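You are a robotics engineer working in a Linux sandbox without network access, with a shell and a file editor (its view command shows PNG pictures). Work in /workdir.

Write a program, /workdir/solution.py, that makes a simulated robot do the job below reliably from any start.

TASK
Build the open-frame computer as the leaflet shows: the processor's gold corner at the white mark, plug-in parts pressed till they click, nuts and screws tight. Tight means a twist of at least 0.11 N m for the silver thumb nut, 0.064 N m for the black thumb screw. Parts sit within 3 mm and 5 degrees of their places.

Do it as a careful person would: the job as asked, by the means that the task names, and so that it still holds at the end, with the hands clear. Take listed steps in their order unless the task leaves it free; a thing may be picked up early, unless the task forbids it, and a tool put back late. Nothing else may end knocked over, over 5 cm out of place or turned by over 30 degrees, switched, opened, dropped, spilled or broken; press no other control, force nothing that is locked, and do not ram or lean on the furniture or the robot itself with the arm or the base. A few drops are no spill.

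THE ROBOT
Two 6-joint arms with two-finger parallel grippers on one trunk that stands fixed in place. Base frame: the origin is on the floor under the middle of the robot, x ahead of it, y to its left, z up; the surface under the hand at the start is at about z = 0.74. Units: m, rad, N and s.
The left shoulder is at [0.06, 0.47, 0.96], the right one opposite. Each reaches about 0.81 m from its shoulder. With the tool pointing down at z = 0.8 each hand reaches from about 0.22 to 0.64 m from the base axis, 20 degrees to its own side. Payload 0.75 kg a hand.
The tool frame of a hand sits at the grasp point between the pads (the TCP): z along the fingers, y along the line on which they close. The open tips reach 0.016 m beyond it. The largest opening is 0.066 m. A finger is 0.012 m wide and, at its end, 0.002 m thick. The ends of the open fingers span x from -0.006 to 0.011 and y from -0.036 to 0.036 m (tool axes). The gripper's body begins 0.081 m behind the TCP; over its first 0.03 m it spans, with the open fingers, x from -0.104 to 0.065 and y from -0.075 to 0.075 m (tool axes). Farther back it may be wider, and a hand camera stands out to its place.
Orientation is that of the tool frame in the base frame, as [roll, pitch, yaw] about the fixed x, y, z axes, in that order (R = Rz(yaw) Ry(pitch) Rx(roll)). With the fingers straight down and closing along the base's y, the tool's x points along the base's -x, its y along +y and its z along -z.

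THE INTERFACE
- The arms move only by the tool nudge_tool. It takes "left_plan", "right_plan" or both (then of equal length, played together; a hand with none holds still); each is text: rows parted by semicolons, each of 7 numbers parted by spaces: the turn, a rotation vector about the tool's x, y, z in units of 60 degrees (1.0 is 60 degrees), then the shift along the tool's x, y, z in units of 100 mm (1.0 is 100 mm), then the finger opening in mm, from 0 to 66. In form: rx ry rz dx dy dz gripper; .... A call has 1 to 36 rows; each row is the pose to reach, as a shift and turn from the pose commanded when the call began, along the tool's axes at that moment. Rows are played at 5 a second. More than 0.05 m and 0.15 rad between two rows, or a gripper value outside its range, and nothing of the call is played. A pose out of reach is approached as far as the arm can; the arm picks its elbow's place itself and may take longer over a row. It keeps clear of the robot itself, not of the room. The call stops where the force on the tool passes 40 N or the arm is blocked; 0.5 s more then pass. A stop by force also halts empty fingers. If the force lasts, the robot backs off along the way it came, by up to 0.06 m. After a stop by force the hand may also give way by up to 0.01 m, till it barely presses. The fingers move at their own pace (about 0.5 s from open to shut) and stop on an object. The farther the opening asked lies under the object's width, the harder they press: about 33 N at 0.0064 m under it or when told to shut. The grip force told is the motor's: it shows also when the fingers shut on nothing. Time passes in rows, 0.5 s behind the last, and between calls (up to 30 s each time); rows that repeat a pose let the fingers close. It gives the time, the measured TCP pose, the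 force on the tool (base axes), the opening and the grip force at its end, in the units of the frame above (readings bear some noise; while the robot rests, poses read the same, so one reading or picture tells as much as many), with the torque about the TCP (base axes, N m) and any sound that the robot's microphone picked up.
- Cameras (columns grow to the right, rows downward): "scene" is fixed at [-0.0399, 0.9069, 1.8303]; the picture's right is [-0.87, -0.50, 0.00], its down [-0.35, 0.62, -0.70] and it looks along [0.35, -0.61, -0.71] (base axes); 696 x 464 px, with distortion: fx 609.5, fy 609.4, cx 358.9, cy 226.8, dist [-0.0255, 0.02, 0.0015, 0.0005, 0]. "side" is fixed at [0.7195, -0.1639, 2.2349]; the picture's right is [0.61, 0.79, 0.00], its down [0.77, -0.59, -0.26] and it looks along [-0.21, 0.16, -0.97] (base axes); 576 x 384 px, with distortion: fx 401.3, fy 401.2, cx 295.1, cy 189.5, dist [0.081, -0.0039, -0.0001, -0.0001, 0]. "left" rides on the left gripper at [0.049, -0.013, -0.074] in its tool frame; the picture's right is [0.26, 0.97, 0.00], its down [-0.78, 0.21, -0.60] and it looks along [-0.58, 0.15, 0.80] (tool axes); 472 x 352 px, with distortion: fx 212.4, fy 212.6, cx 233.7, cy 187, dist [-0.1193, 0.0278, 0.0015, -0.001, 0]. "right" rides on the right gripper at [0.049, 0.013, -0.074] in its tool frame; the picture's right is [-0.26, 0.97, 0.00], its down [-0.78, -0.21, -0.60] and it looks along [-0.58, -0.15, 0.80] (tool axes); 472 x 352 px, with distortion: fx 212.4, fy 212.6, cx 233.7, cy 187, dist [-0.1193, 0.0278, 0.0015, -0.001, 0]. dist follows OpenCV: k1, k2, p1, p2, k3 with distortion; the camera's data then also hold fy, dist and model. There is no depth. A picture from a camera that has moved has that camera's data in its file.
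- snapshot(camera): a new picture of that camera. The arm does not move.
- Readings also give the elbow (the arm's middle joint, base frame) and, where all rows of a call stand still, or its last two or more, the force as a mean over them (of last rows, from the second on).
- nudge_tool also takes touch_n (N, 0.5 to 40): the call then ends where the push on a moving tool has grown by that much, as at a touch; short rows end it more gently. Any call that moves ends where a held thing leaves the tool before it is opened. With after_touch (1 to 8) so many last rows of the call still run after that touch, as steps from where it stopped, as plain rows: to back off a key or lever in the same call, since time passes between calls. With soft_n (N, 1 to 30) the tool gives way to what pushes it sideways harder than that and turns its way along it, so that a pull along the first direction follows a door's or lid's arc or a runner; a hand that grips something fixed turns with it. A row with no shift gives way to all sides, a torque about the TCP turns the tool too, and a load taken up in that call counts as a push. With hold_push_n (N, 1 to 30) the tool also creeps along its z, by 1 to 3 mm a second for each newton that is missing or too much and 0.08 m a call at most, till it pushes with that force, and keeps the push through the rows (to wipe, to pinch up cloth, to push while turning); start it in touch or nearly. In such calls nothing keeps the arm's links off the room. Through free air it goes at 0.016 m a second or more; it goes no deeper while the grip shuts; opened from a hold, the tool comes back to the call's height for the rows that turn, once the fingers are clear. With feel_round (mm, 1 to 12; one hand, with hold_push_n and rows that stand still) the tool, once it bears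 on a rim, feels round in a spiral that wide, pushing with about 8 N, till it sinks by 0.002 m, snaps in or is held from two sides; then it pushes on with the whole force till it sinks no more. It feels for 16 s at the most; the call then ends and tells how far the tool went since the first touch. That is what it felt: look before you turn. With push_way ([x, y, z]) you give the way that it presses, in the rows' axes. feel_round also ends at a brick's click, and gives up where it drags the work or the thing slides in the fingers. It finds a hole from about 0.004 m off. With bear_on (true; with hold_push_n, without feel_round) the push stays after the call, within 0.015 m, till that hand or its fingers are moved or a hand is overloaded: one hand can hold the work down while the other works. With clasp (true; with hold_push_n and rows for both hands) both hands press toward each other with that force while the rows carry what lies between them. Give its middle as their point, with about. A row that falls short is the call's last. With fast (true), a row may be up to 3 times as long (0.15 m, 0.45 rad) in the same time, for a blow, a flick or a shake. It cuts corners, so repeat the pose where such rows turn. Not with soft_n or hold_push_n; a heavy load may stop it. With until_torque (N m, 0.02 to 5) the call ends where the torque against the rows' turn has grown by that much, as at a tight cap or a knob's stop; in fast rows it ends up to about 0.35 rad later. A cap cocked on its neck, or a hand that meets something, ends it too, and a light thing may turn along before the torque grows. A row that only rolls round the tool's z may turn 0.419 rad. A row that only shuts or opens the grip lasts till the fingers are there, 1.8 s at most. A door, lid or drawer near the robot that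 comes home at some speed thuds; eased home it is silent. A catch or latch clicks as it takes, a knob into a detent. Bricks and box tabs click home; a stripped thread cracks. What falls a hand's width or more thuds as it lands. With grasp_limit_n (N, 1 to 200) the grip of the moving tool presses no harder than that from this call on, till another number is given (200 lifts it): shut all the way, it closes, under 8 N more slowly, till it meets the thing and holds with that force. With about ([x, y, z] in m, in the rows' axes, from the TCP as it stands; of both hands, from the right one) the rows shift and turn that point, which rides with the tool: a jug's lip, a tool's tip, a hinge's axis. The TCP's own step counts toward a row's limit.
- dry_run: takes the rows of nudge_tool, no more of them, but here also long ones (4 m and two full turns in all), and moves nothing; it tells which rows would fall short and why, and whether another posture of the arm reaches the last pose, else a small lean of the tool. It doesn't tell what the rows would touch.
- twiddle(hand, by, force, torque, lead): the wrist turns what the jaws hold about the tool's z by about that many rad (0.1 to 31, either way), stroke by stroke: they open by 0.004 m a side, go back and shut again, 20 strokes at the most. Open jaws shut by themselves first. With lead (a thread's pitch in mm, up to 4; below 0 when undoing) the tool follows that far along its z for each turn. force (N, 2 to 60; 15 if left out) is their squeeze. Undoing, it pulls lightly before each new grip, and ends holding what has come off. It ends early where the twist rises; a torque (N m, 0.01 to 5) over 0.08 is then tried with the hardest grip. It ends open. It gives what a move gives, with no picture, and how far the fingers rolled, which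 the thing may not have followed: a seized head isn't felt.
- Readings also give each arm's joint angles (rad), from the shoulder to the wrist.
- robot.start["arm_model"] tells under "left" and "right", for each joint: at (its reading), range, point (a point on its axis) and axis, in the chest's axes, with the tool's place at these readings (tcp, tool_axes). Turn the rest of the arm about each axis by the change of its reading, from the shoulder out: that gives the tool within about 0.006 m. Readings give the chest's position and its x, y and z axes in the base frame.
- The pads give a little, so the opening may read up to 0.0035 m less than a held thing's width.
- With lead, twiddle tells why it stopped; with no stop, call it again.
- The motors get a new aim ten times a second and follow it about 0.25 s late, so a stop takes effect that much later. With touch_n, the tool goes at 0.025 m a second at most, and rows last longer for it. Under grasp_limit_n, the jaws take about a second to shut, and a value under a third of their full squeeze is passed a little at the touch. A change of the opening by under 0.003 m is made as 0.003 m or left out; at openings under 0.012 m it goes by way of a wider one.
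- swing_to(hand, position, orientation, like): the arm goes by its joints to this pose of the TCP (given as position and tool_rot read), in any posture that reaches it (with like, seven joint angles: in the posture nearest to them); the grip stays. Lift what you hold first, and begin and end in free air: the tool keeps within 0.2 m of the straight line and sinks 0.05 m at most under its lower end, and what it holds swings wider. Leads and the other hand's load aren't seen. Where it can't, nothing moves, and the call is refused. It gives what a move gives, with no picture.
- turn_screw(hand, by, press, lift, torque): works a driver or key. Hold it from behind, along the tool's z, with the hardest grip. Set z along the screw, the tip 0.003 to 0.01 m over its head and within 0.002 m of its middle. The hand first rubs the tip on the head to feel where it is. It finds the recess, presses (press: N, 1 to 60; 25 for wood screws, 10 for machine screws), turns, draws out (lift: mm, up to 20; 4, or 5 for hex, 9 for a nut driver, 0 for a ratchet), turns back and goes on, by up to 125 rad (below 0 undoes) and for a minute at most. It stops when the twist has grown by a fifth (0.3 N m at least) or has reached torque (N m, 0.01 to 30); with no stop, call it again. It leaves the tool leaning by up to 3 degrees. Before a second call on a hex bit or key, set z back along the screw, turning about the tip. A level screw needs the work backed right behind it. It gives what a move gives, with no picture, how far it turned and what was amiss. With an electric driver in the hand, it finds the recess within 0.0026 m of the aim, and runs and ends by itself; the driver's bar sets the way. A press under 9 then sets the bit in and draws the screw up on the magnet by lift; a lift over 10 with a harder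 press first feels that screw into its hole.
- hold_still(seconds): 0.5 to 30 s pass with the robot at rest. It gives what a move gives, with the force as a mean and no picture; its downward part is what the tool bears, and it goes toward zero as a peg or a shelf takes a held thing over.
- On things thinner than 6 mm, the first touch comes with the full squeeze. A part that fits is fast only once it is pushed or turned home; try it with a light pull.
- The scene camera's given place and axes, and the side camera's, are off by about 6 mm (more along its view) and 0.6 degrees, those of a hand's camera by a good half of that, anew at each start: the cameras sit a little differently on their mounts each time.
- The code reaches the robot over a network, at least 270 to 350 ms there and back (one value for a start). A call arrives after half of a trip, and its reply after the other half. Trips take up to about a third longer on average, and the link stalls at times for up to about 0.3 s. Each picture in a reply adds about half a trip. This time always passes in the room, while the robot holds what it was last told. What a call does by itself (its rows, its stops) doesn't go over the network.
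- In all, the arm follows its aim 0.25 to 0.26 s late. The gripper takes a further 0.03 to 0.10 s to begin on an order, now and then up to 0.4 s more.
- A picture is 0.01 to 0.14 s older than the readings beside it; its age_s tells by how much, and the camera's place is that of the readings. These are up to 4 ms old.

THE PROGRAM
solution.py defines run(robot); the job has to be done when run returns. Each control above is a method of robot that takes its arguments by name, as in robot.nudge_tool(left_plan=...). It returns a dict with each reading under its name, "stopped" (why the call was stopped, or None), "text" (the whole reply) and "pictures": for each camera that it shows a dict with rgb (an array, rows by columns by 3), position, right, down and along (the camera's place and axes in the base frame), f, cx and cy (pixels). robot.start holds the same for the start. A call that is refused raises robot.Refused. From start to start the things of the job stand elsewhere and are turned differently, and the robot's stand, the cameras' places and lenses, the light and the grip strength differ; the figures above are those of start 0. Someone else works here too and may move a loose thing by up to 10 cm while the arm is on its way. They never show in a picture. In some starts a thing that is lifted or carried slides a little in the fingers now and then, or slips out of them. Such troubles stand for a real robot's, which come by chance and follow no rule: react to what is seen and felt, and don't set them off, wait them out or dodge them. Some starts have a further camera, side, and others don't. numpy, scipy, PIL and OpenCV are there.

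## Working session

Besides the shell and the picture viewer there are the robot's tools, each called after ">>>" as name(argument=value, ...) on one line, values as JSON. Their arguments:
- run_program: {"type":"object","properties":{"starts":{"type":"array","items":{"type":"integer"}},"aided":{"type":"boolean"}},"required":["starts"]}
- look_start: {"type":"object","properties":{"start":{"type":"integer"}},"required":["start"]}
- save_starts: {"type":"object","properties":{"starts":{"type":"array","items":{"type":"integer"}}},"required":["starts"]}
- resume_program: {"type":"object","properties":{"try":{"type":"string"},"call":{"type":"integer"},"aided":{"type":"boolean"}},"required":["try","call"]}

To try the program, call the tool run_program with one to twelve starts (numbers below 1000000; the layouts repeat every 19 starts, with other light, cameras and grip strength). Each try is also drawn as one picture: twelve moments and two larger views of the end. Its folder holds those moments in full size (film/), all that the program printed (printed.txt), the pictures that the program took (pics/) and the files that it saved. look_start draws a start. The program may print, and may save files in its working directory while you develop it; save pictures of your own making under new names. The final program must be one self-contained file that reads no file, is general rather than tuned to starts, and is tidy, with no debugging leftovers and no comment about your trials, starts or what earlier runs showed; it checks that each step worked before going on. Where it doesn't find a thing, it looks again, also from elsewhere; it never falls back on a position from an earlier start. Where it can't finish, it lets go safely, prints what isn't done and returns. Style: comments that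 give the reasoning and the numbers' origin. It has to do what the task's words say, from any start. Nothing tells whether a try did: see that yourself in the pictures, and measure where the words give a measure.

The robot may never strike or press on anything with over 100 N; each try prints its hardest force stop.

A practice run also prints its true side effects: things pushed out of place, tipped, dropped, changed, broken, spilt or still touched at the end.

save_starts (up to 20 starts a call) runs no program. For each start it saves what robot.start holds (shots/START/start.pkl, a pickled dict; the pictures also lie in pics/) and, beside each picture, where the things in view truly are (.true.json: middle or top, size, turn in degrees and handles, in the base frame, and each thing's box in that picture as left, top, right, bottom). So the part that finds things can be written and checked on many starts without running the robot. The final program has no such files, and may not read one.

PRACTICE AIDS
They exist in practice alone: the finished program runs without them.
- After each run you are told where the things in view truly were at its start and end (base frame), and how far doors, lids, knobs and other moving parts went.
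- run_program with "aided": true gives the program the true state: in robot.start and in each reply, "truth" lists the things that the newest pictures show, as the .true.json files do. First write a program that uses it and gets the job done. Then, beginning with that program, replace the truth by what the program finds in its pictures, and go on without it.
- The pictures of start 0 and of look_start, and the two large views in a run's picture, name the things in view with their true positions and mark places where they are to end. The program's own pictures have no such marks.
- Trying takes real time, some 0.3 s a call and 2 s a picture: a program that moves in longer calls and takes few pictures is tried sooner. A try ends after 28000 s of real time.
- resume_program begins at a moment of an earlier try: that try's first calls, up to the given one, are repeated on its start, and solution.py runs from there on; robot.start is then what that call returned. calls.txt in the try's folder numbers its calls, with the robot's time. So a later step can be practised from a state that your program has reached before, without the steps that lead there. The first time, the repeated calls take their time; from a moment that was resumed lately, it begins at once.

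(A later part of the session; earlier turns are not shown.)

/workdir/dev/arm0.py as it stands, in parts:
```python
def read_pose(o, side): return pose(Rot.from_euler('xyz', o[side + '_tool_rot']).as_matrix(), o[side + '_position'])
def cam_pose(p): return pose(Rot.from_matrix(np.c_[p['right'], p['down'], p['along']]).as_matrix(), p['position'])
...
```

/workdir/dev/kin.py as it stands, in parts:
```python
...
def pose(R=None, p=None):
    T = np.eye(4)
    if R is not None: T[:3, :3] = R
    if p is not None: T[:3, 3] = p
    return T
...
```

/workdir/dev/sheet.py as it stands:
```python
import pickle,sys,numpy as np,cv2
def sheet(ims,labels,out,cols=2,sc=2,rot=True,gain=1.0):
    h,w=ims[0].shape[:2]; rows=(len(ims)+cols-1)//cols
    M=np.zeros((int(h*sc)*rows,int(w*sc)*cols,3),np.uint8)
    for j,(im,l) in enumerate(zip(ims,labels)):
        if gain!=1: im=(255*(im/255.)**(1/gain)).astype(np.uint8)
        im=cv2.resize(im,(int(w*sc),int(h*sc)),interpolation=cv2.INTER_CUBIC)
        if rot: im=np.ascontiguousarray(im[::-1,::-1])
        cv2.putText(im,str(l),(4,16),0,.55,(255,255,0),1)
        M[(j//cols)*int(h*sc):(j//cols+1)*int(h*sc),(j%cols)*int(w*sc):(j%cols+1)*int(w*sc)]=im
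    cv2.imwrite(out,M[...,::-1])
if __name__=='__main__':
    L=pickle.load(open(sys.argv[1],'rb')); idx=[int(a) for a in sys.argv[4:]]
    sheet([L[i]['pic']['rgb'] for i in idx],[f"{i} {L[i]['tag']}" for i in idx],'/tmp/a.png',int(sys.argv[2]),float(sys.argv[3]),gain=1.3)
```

View /tmp/b.png

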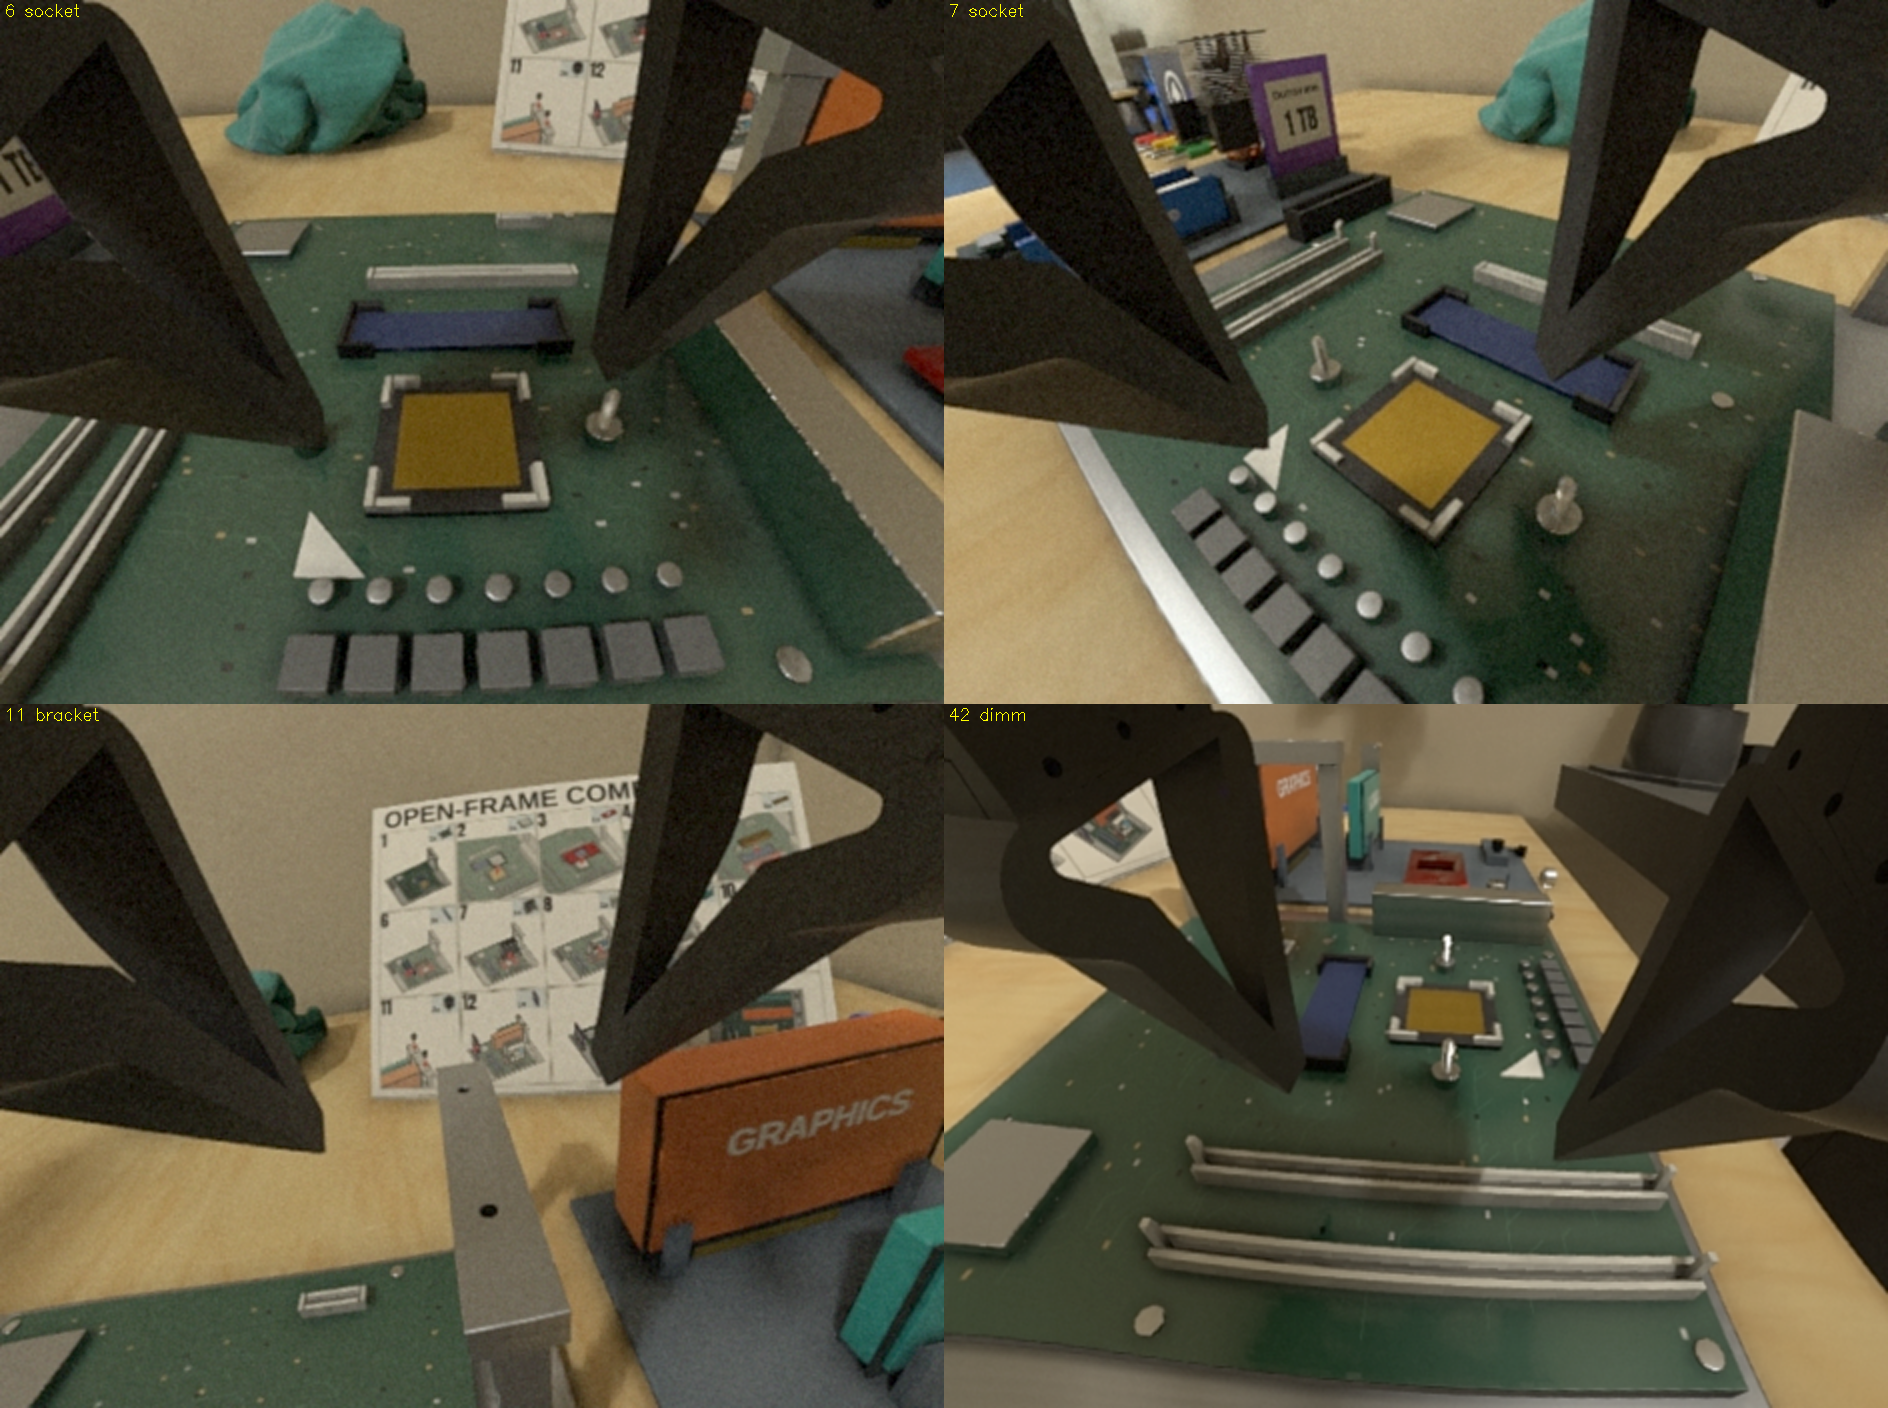

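View /tmp/c.png

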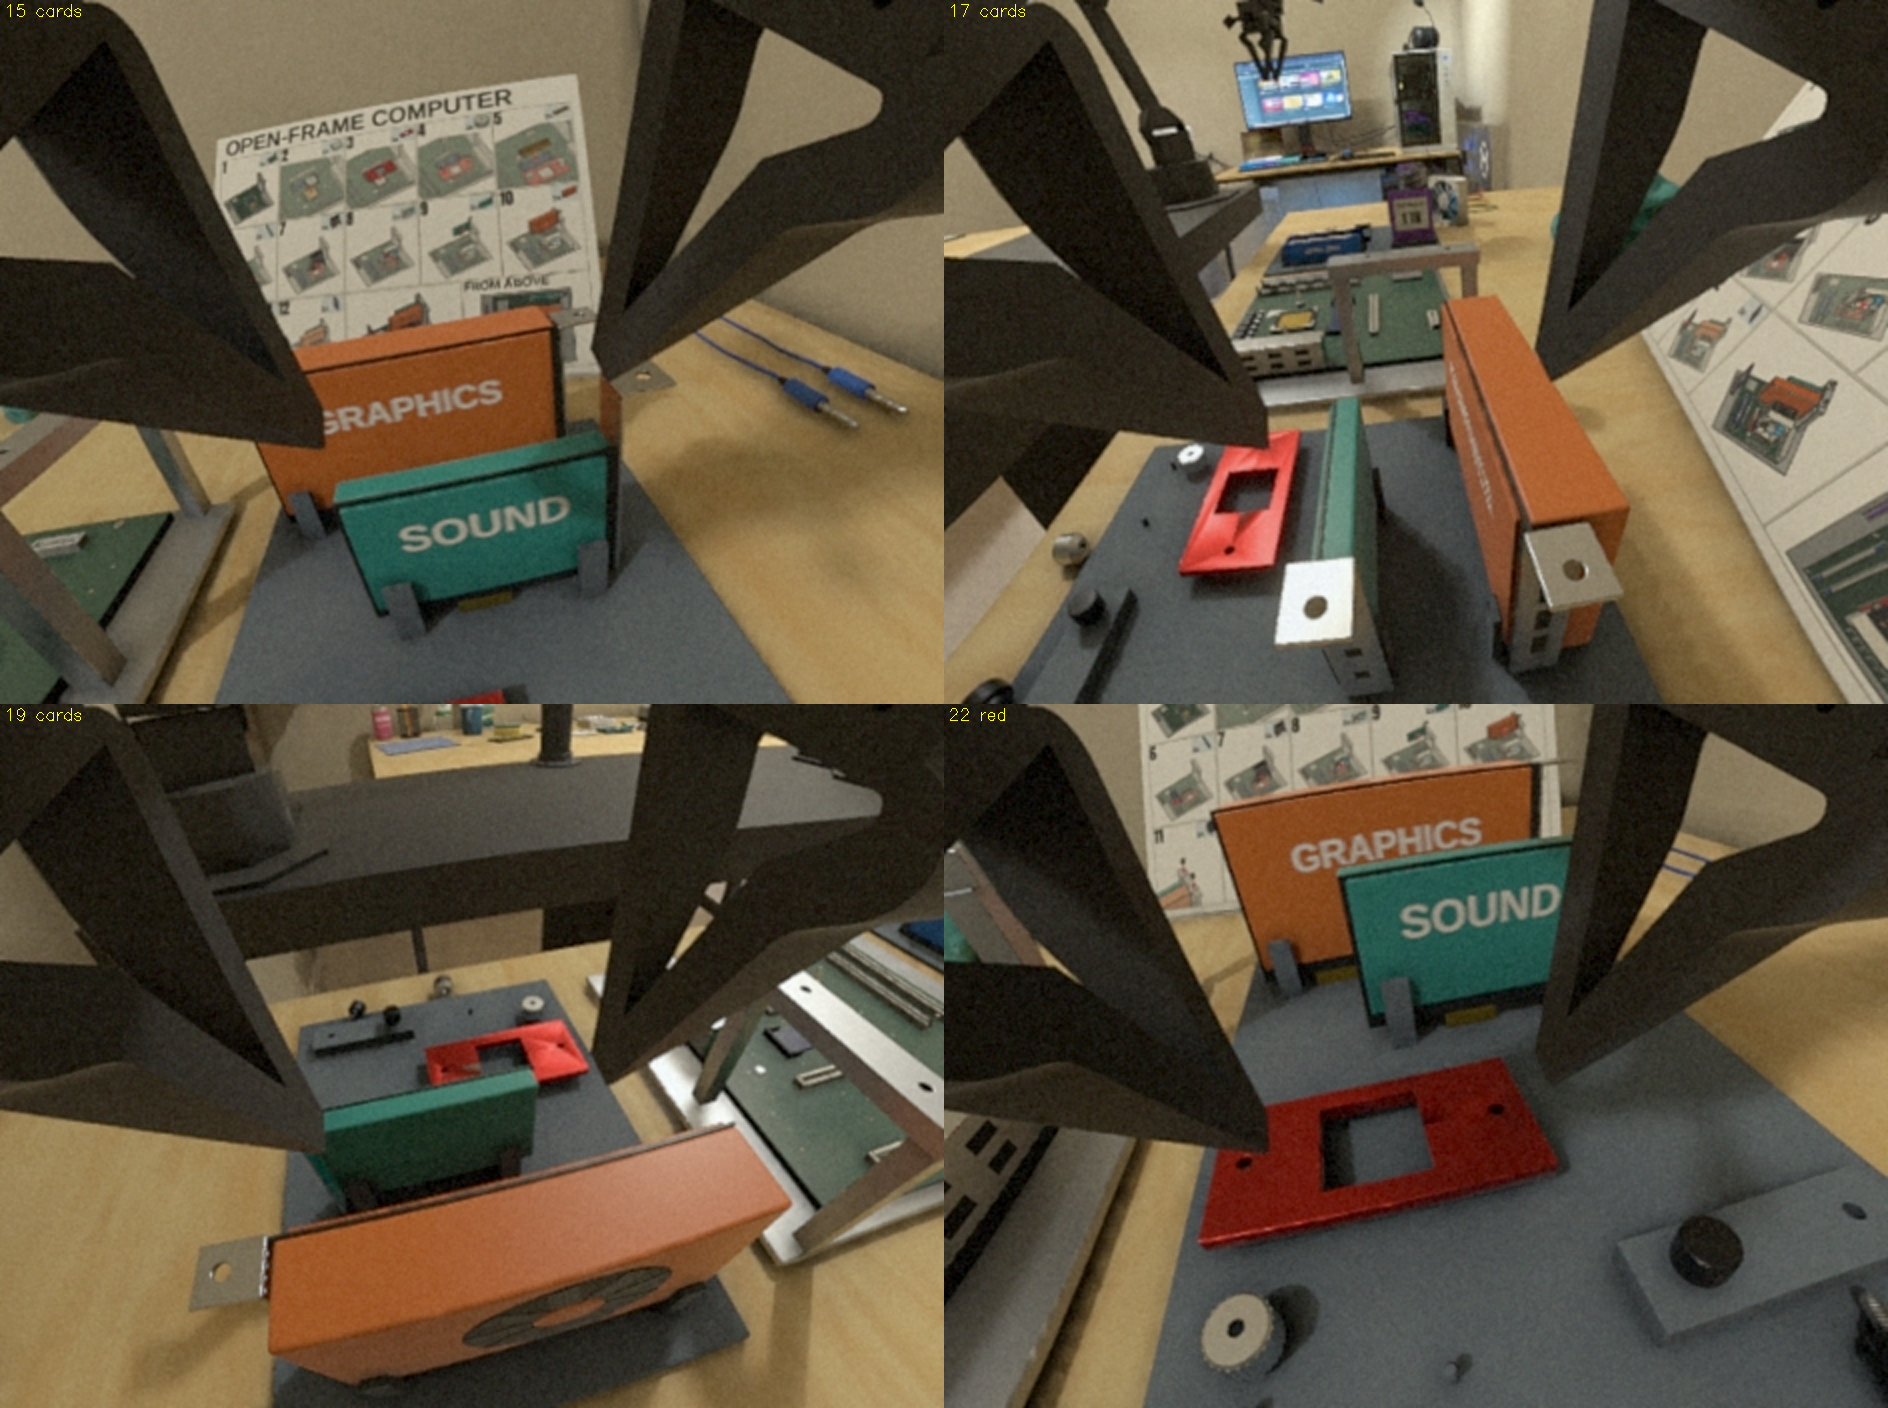

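View /tmp/a.png

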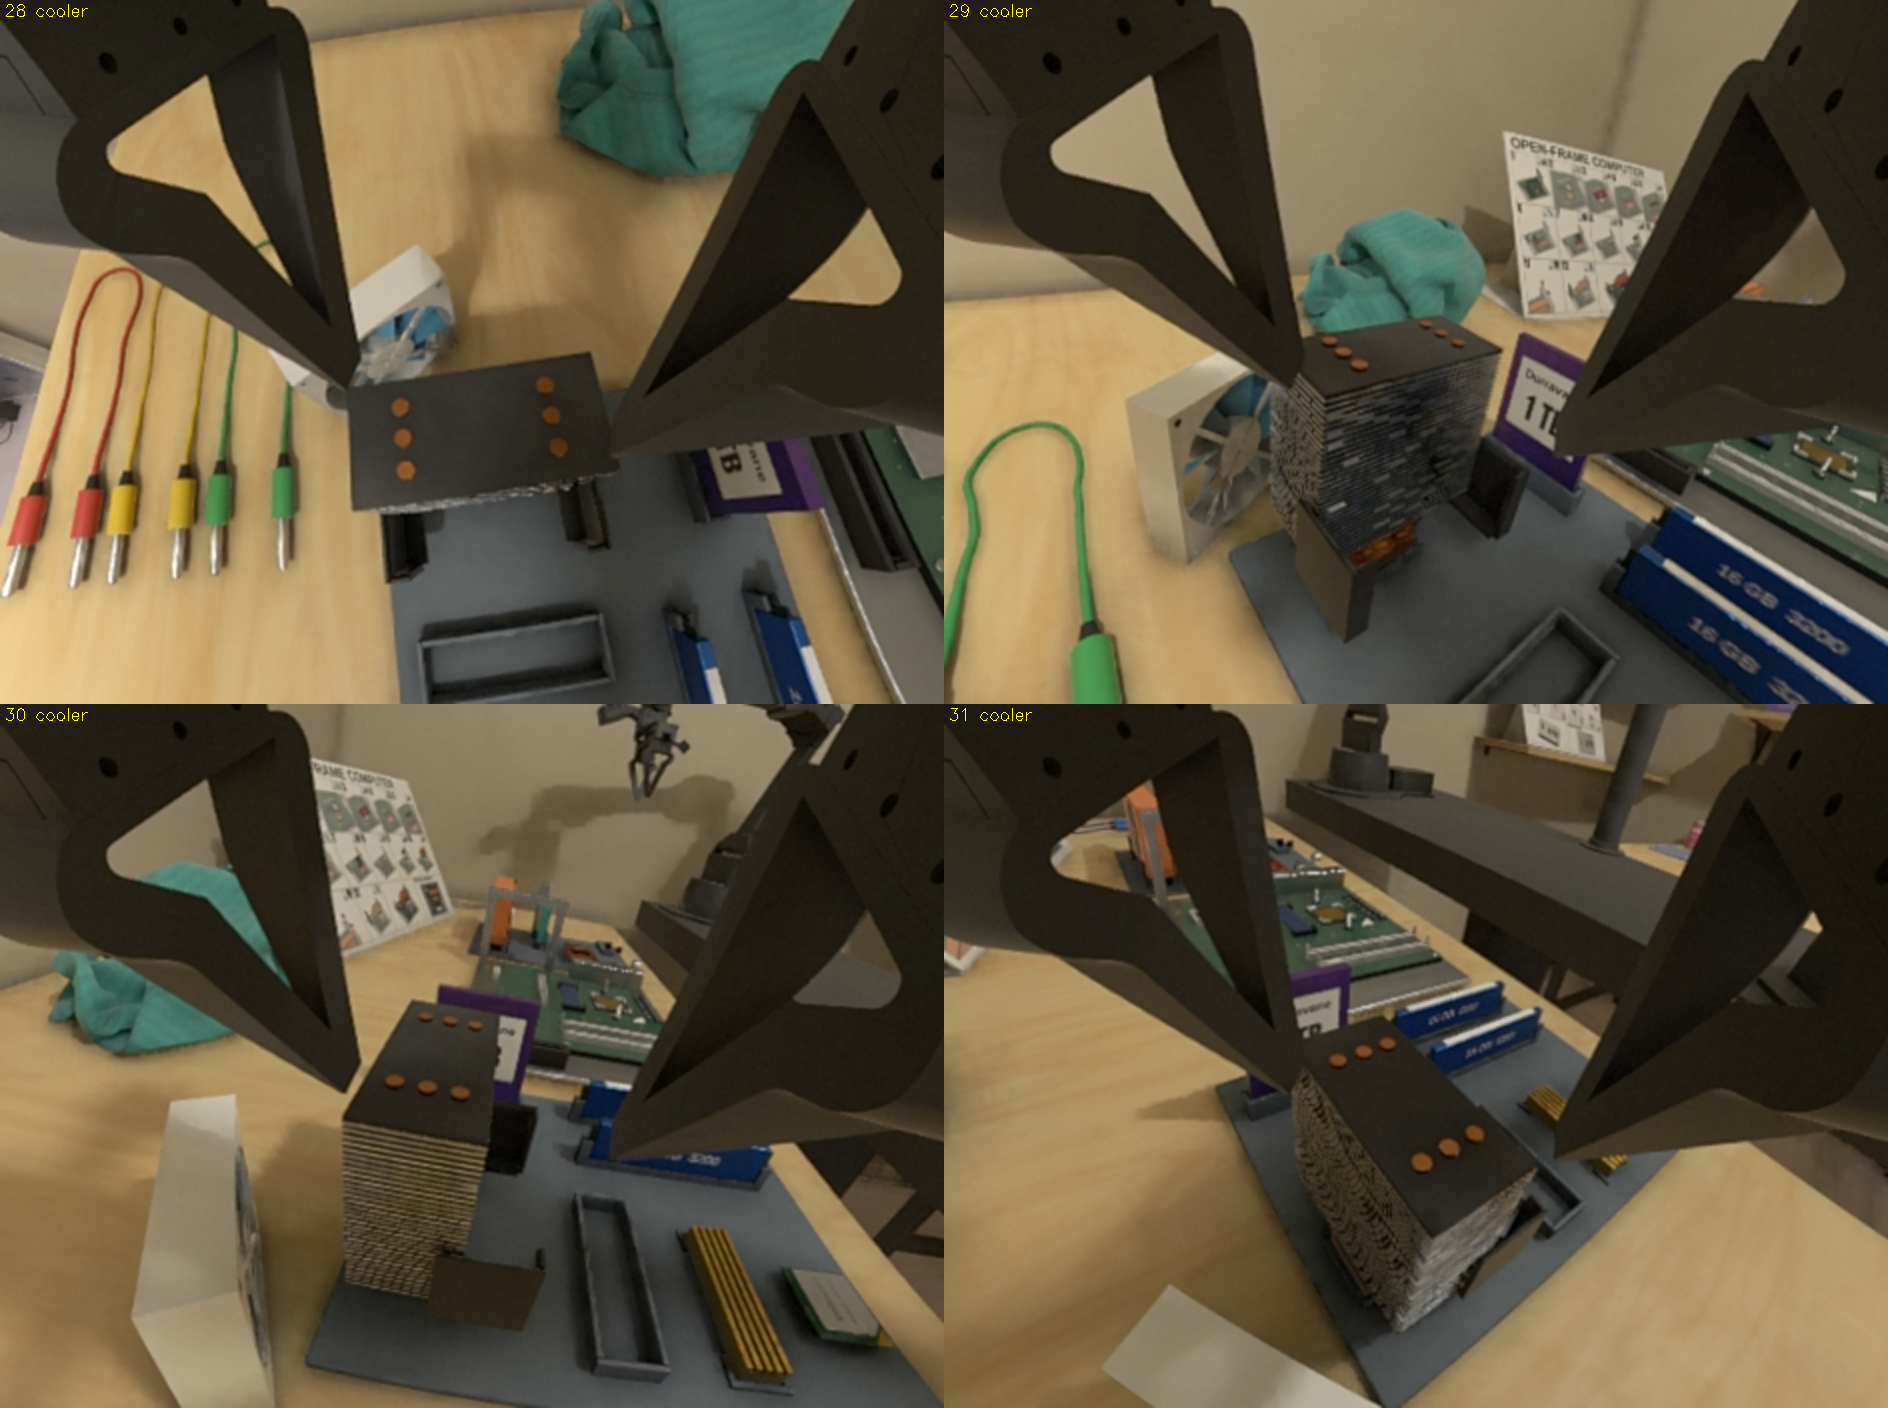

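```bash
cd /workdir; cat > dev/util.py <<'E'
import sys,pickle,numpy as np,cv2
sys.path.insert(0,'/workdir/dev')
from kin import *
from sheet import sheet
np.set_printoptions(precision=3,suppress=True,linewidth=170)
def cam_pose(p): return pose(Rot.from_matrix(np.c_[p['right'], p['down'], p['along']]).as_matrix(), p['position'])
def proj(pic,Tc,P):
    X=(np.asarray(P,float)-Tc[:3,3])@Tc[:3,:3]
    z=np.maximum(X[...,2],1e-6); x=X[...,0]/z;y=X[...,1]/z
    k1,k2,p1,p2,k3=pic['dist']; r2=np.minimum(x*x+y*y,4); d=1+k1*r2+k2*r2*r2
    return np.stack([pic['f']*(x*d+2*p1*x*y+p2*(r2+2*x*x))+pic['cx'],pic['fy']*(y*d+p1*(r2+2*y*y)+2*p2*x*y)+pic['cy']],-1)
def ortho(pic,Tc,O,U,V,ur,vr,sc,grid=10,gam=1.3):
    """plane through O (m); U to the right, V up; ranges in mm; sc px/mm"""
    u=np.arange(ur[0],ur[1],1/sc); v=np.arange(vr[1],vr[0],-1/sc)
    P=np.array(O)+(u[None,:,None]*np.array(U)+v[:,None,None]*np.array(V))/1000
    m=proj(pic,Tc,P).astype(np.float32)
    im=cv2.remap(pic['rgb'],m[...,0],m[...,1],cv2.INTER_CUBIC)
    im=(255*(im/255.)**(1/gam)).astype(np.uint8)
    for a in range(int(np.ceil(ur[0]/grid)*grid),int(ur[1]),grid):
        for b in range(int(np.ceil(vr[0]/grid)*grid),int(vr[1]),grid):
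            x=int((a-ur[0])*sc);y=int((vr[1]-b)*sc); cv2.circle(im,(x,y),1,(255,0,255) if (a%(5*grid) or b%(5*grid)) else (0,255,255),-1)
        if a%(2*grid)==0: cv2.putText(im,str(a),(int((a-ur[0])*sc)-10,12),0,.4,(255,255,0),1)
    for b in range(int(np.ceil(vr[0]/grid)*grid),int(vr[1]),grid):
        if b%(2*grid)==0: cv2.putText(im,str(b),(0,int((vr[1]-b)*sc)+4),0,.4,(255,255,0),1)
    return im
def save(im,n='/tmp/a.png'): cv2.imwrite(n,im[...,::-1])
E
cat > /tmp/t.py <<'E'
import sys; sys.path.insert(0,'/workdir/dev')
from util import *
L=pickle.load(open('/workdir/runs/004_start10/log.pkl','rb'))
# SIFT bundle adjustment of the survey pictures
from scipy.optimize import least_squares
from scipy.sparse import lil_matrix
sift=cv2.SIFT_create(contrastThreshold=0.015)
masks={}
for side in('left','right'):
    A=np.array([l['pic']['rgb'].max(2) for l in L if l['side']==side]).astype(float)
    m=(np.percentile(A,90,axis=0)<95).astype(np.uint8)
    masks[side]=m
save(np.hstack([masks['left'],masks['right']])[...,None].repeat(3,2)*255,'/tmp/b.png')
ims=[ortho(L[i]['pic'],cam_pose(L[i]['pic']),[.407,.01,.753],[0,-1,0],[1,0,0],(-180,180),(-150,150),2.6) for i in(1,41)]
save(np.hstack(ims))
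E
python3 /tmp/t.py
```

```text
(no output)
```

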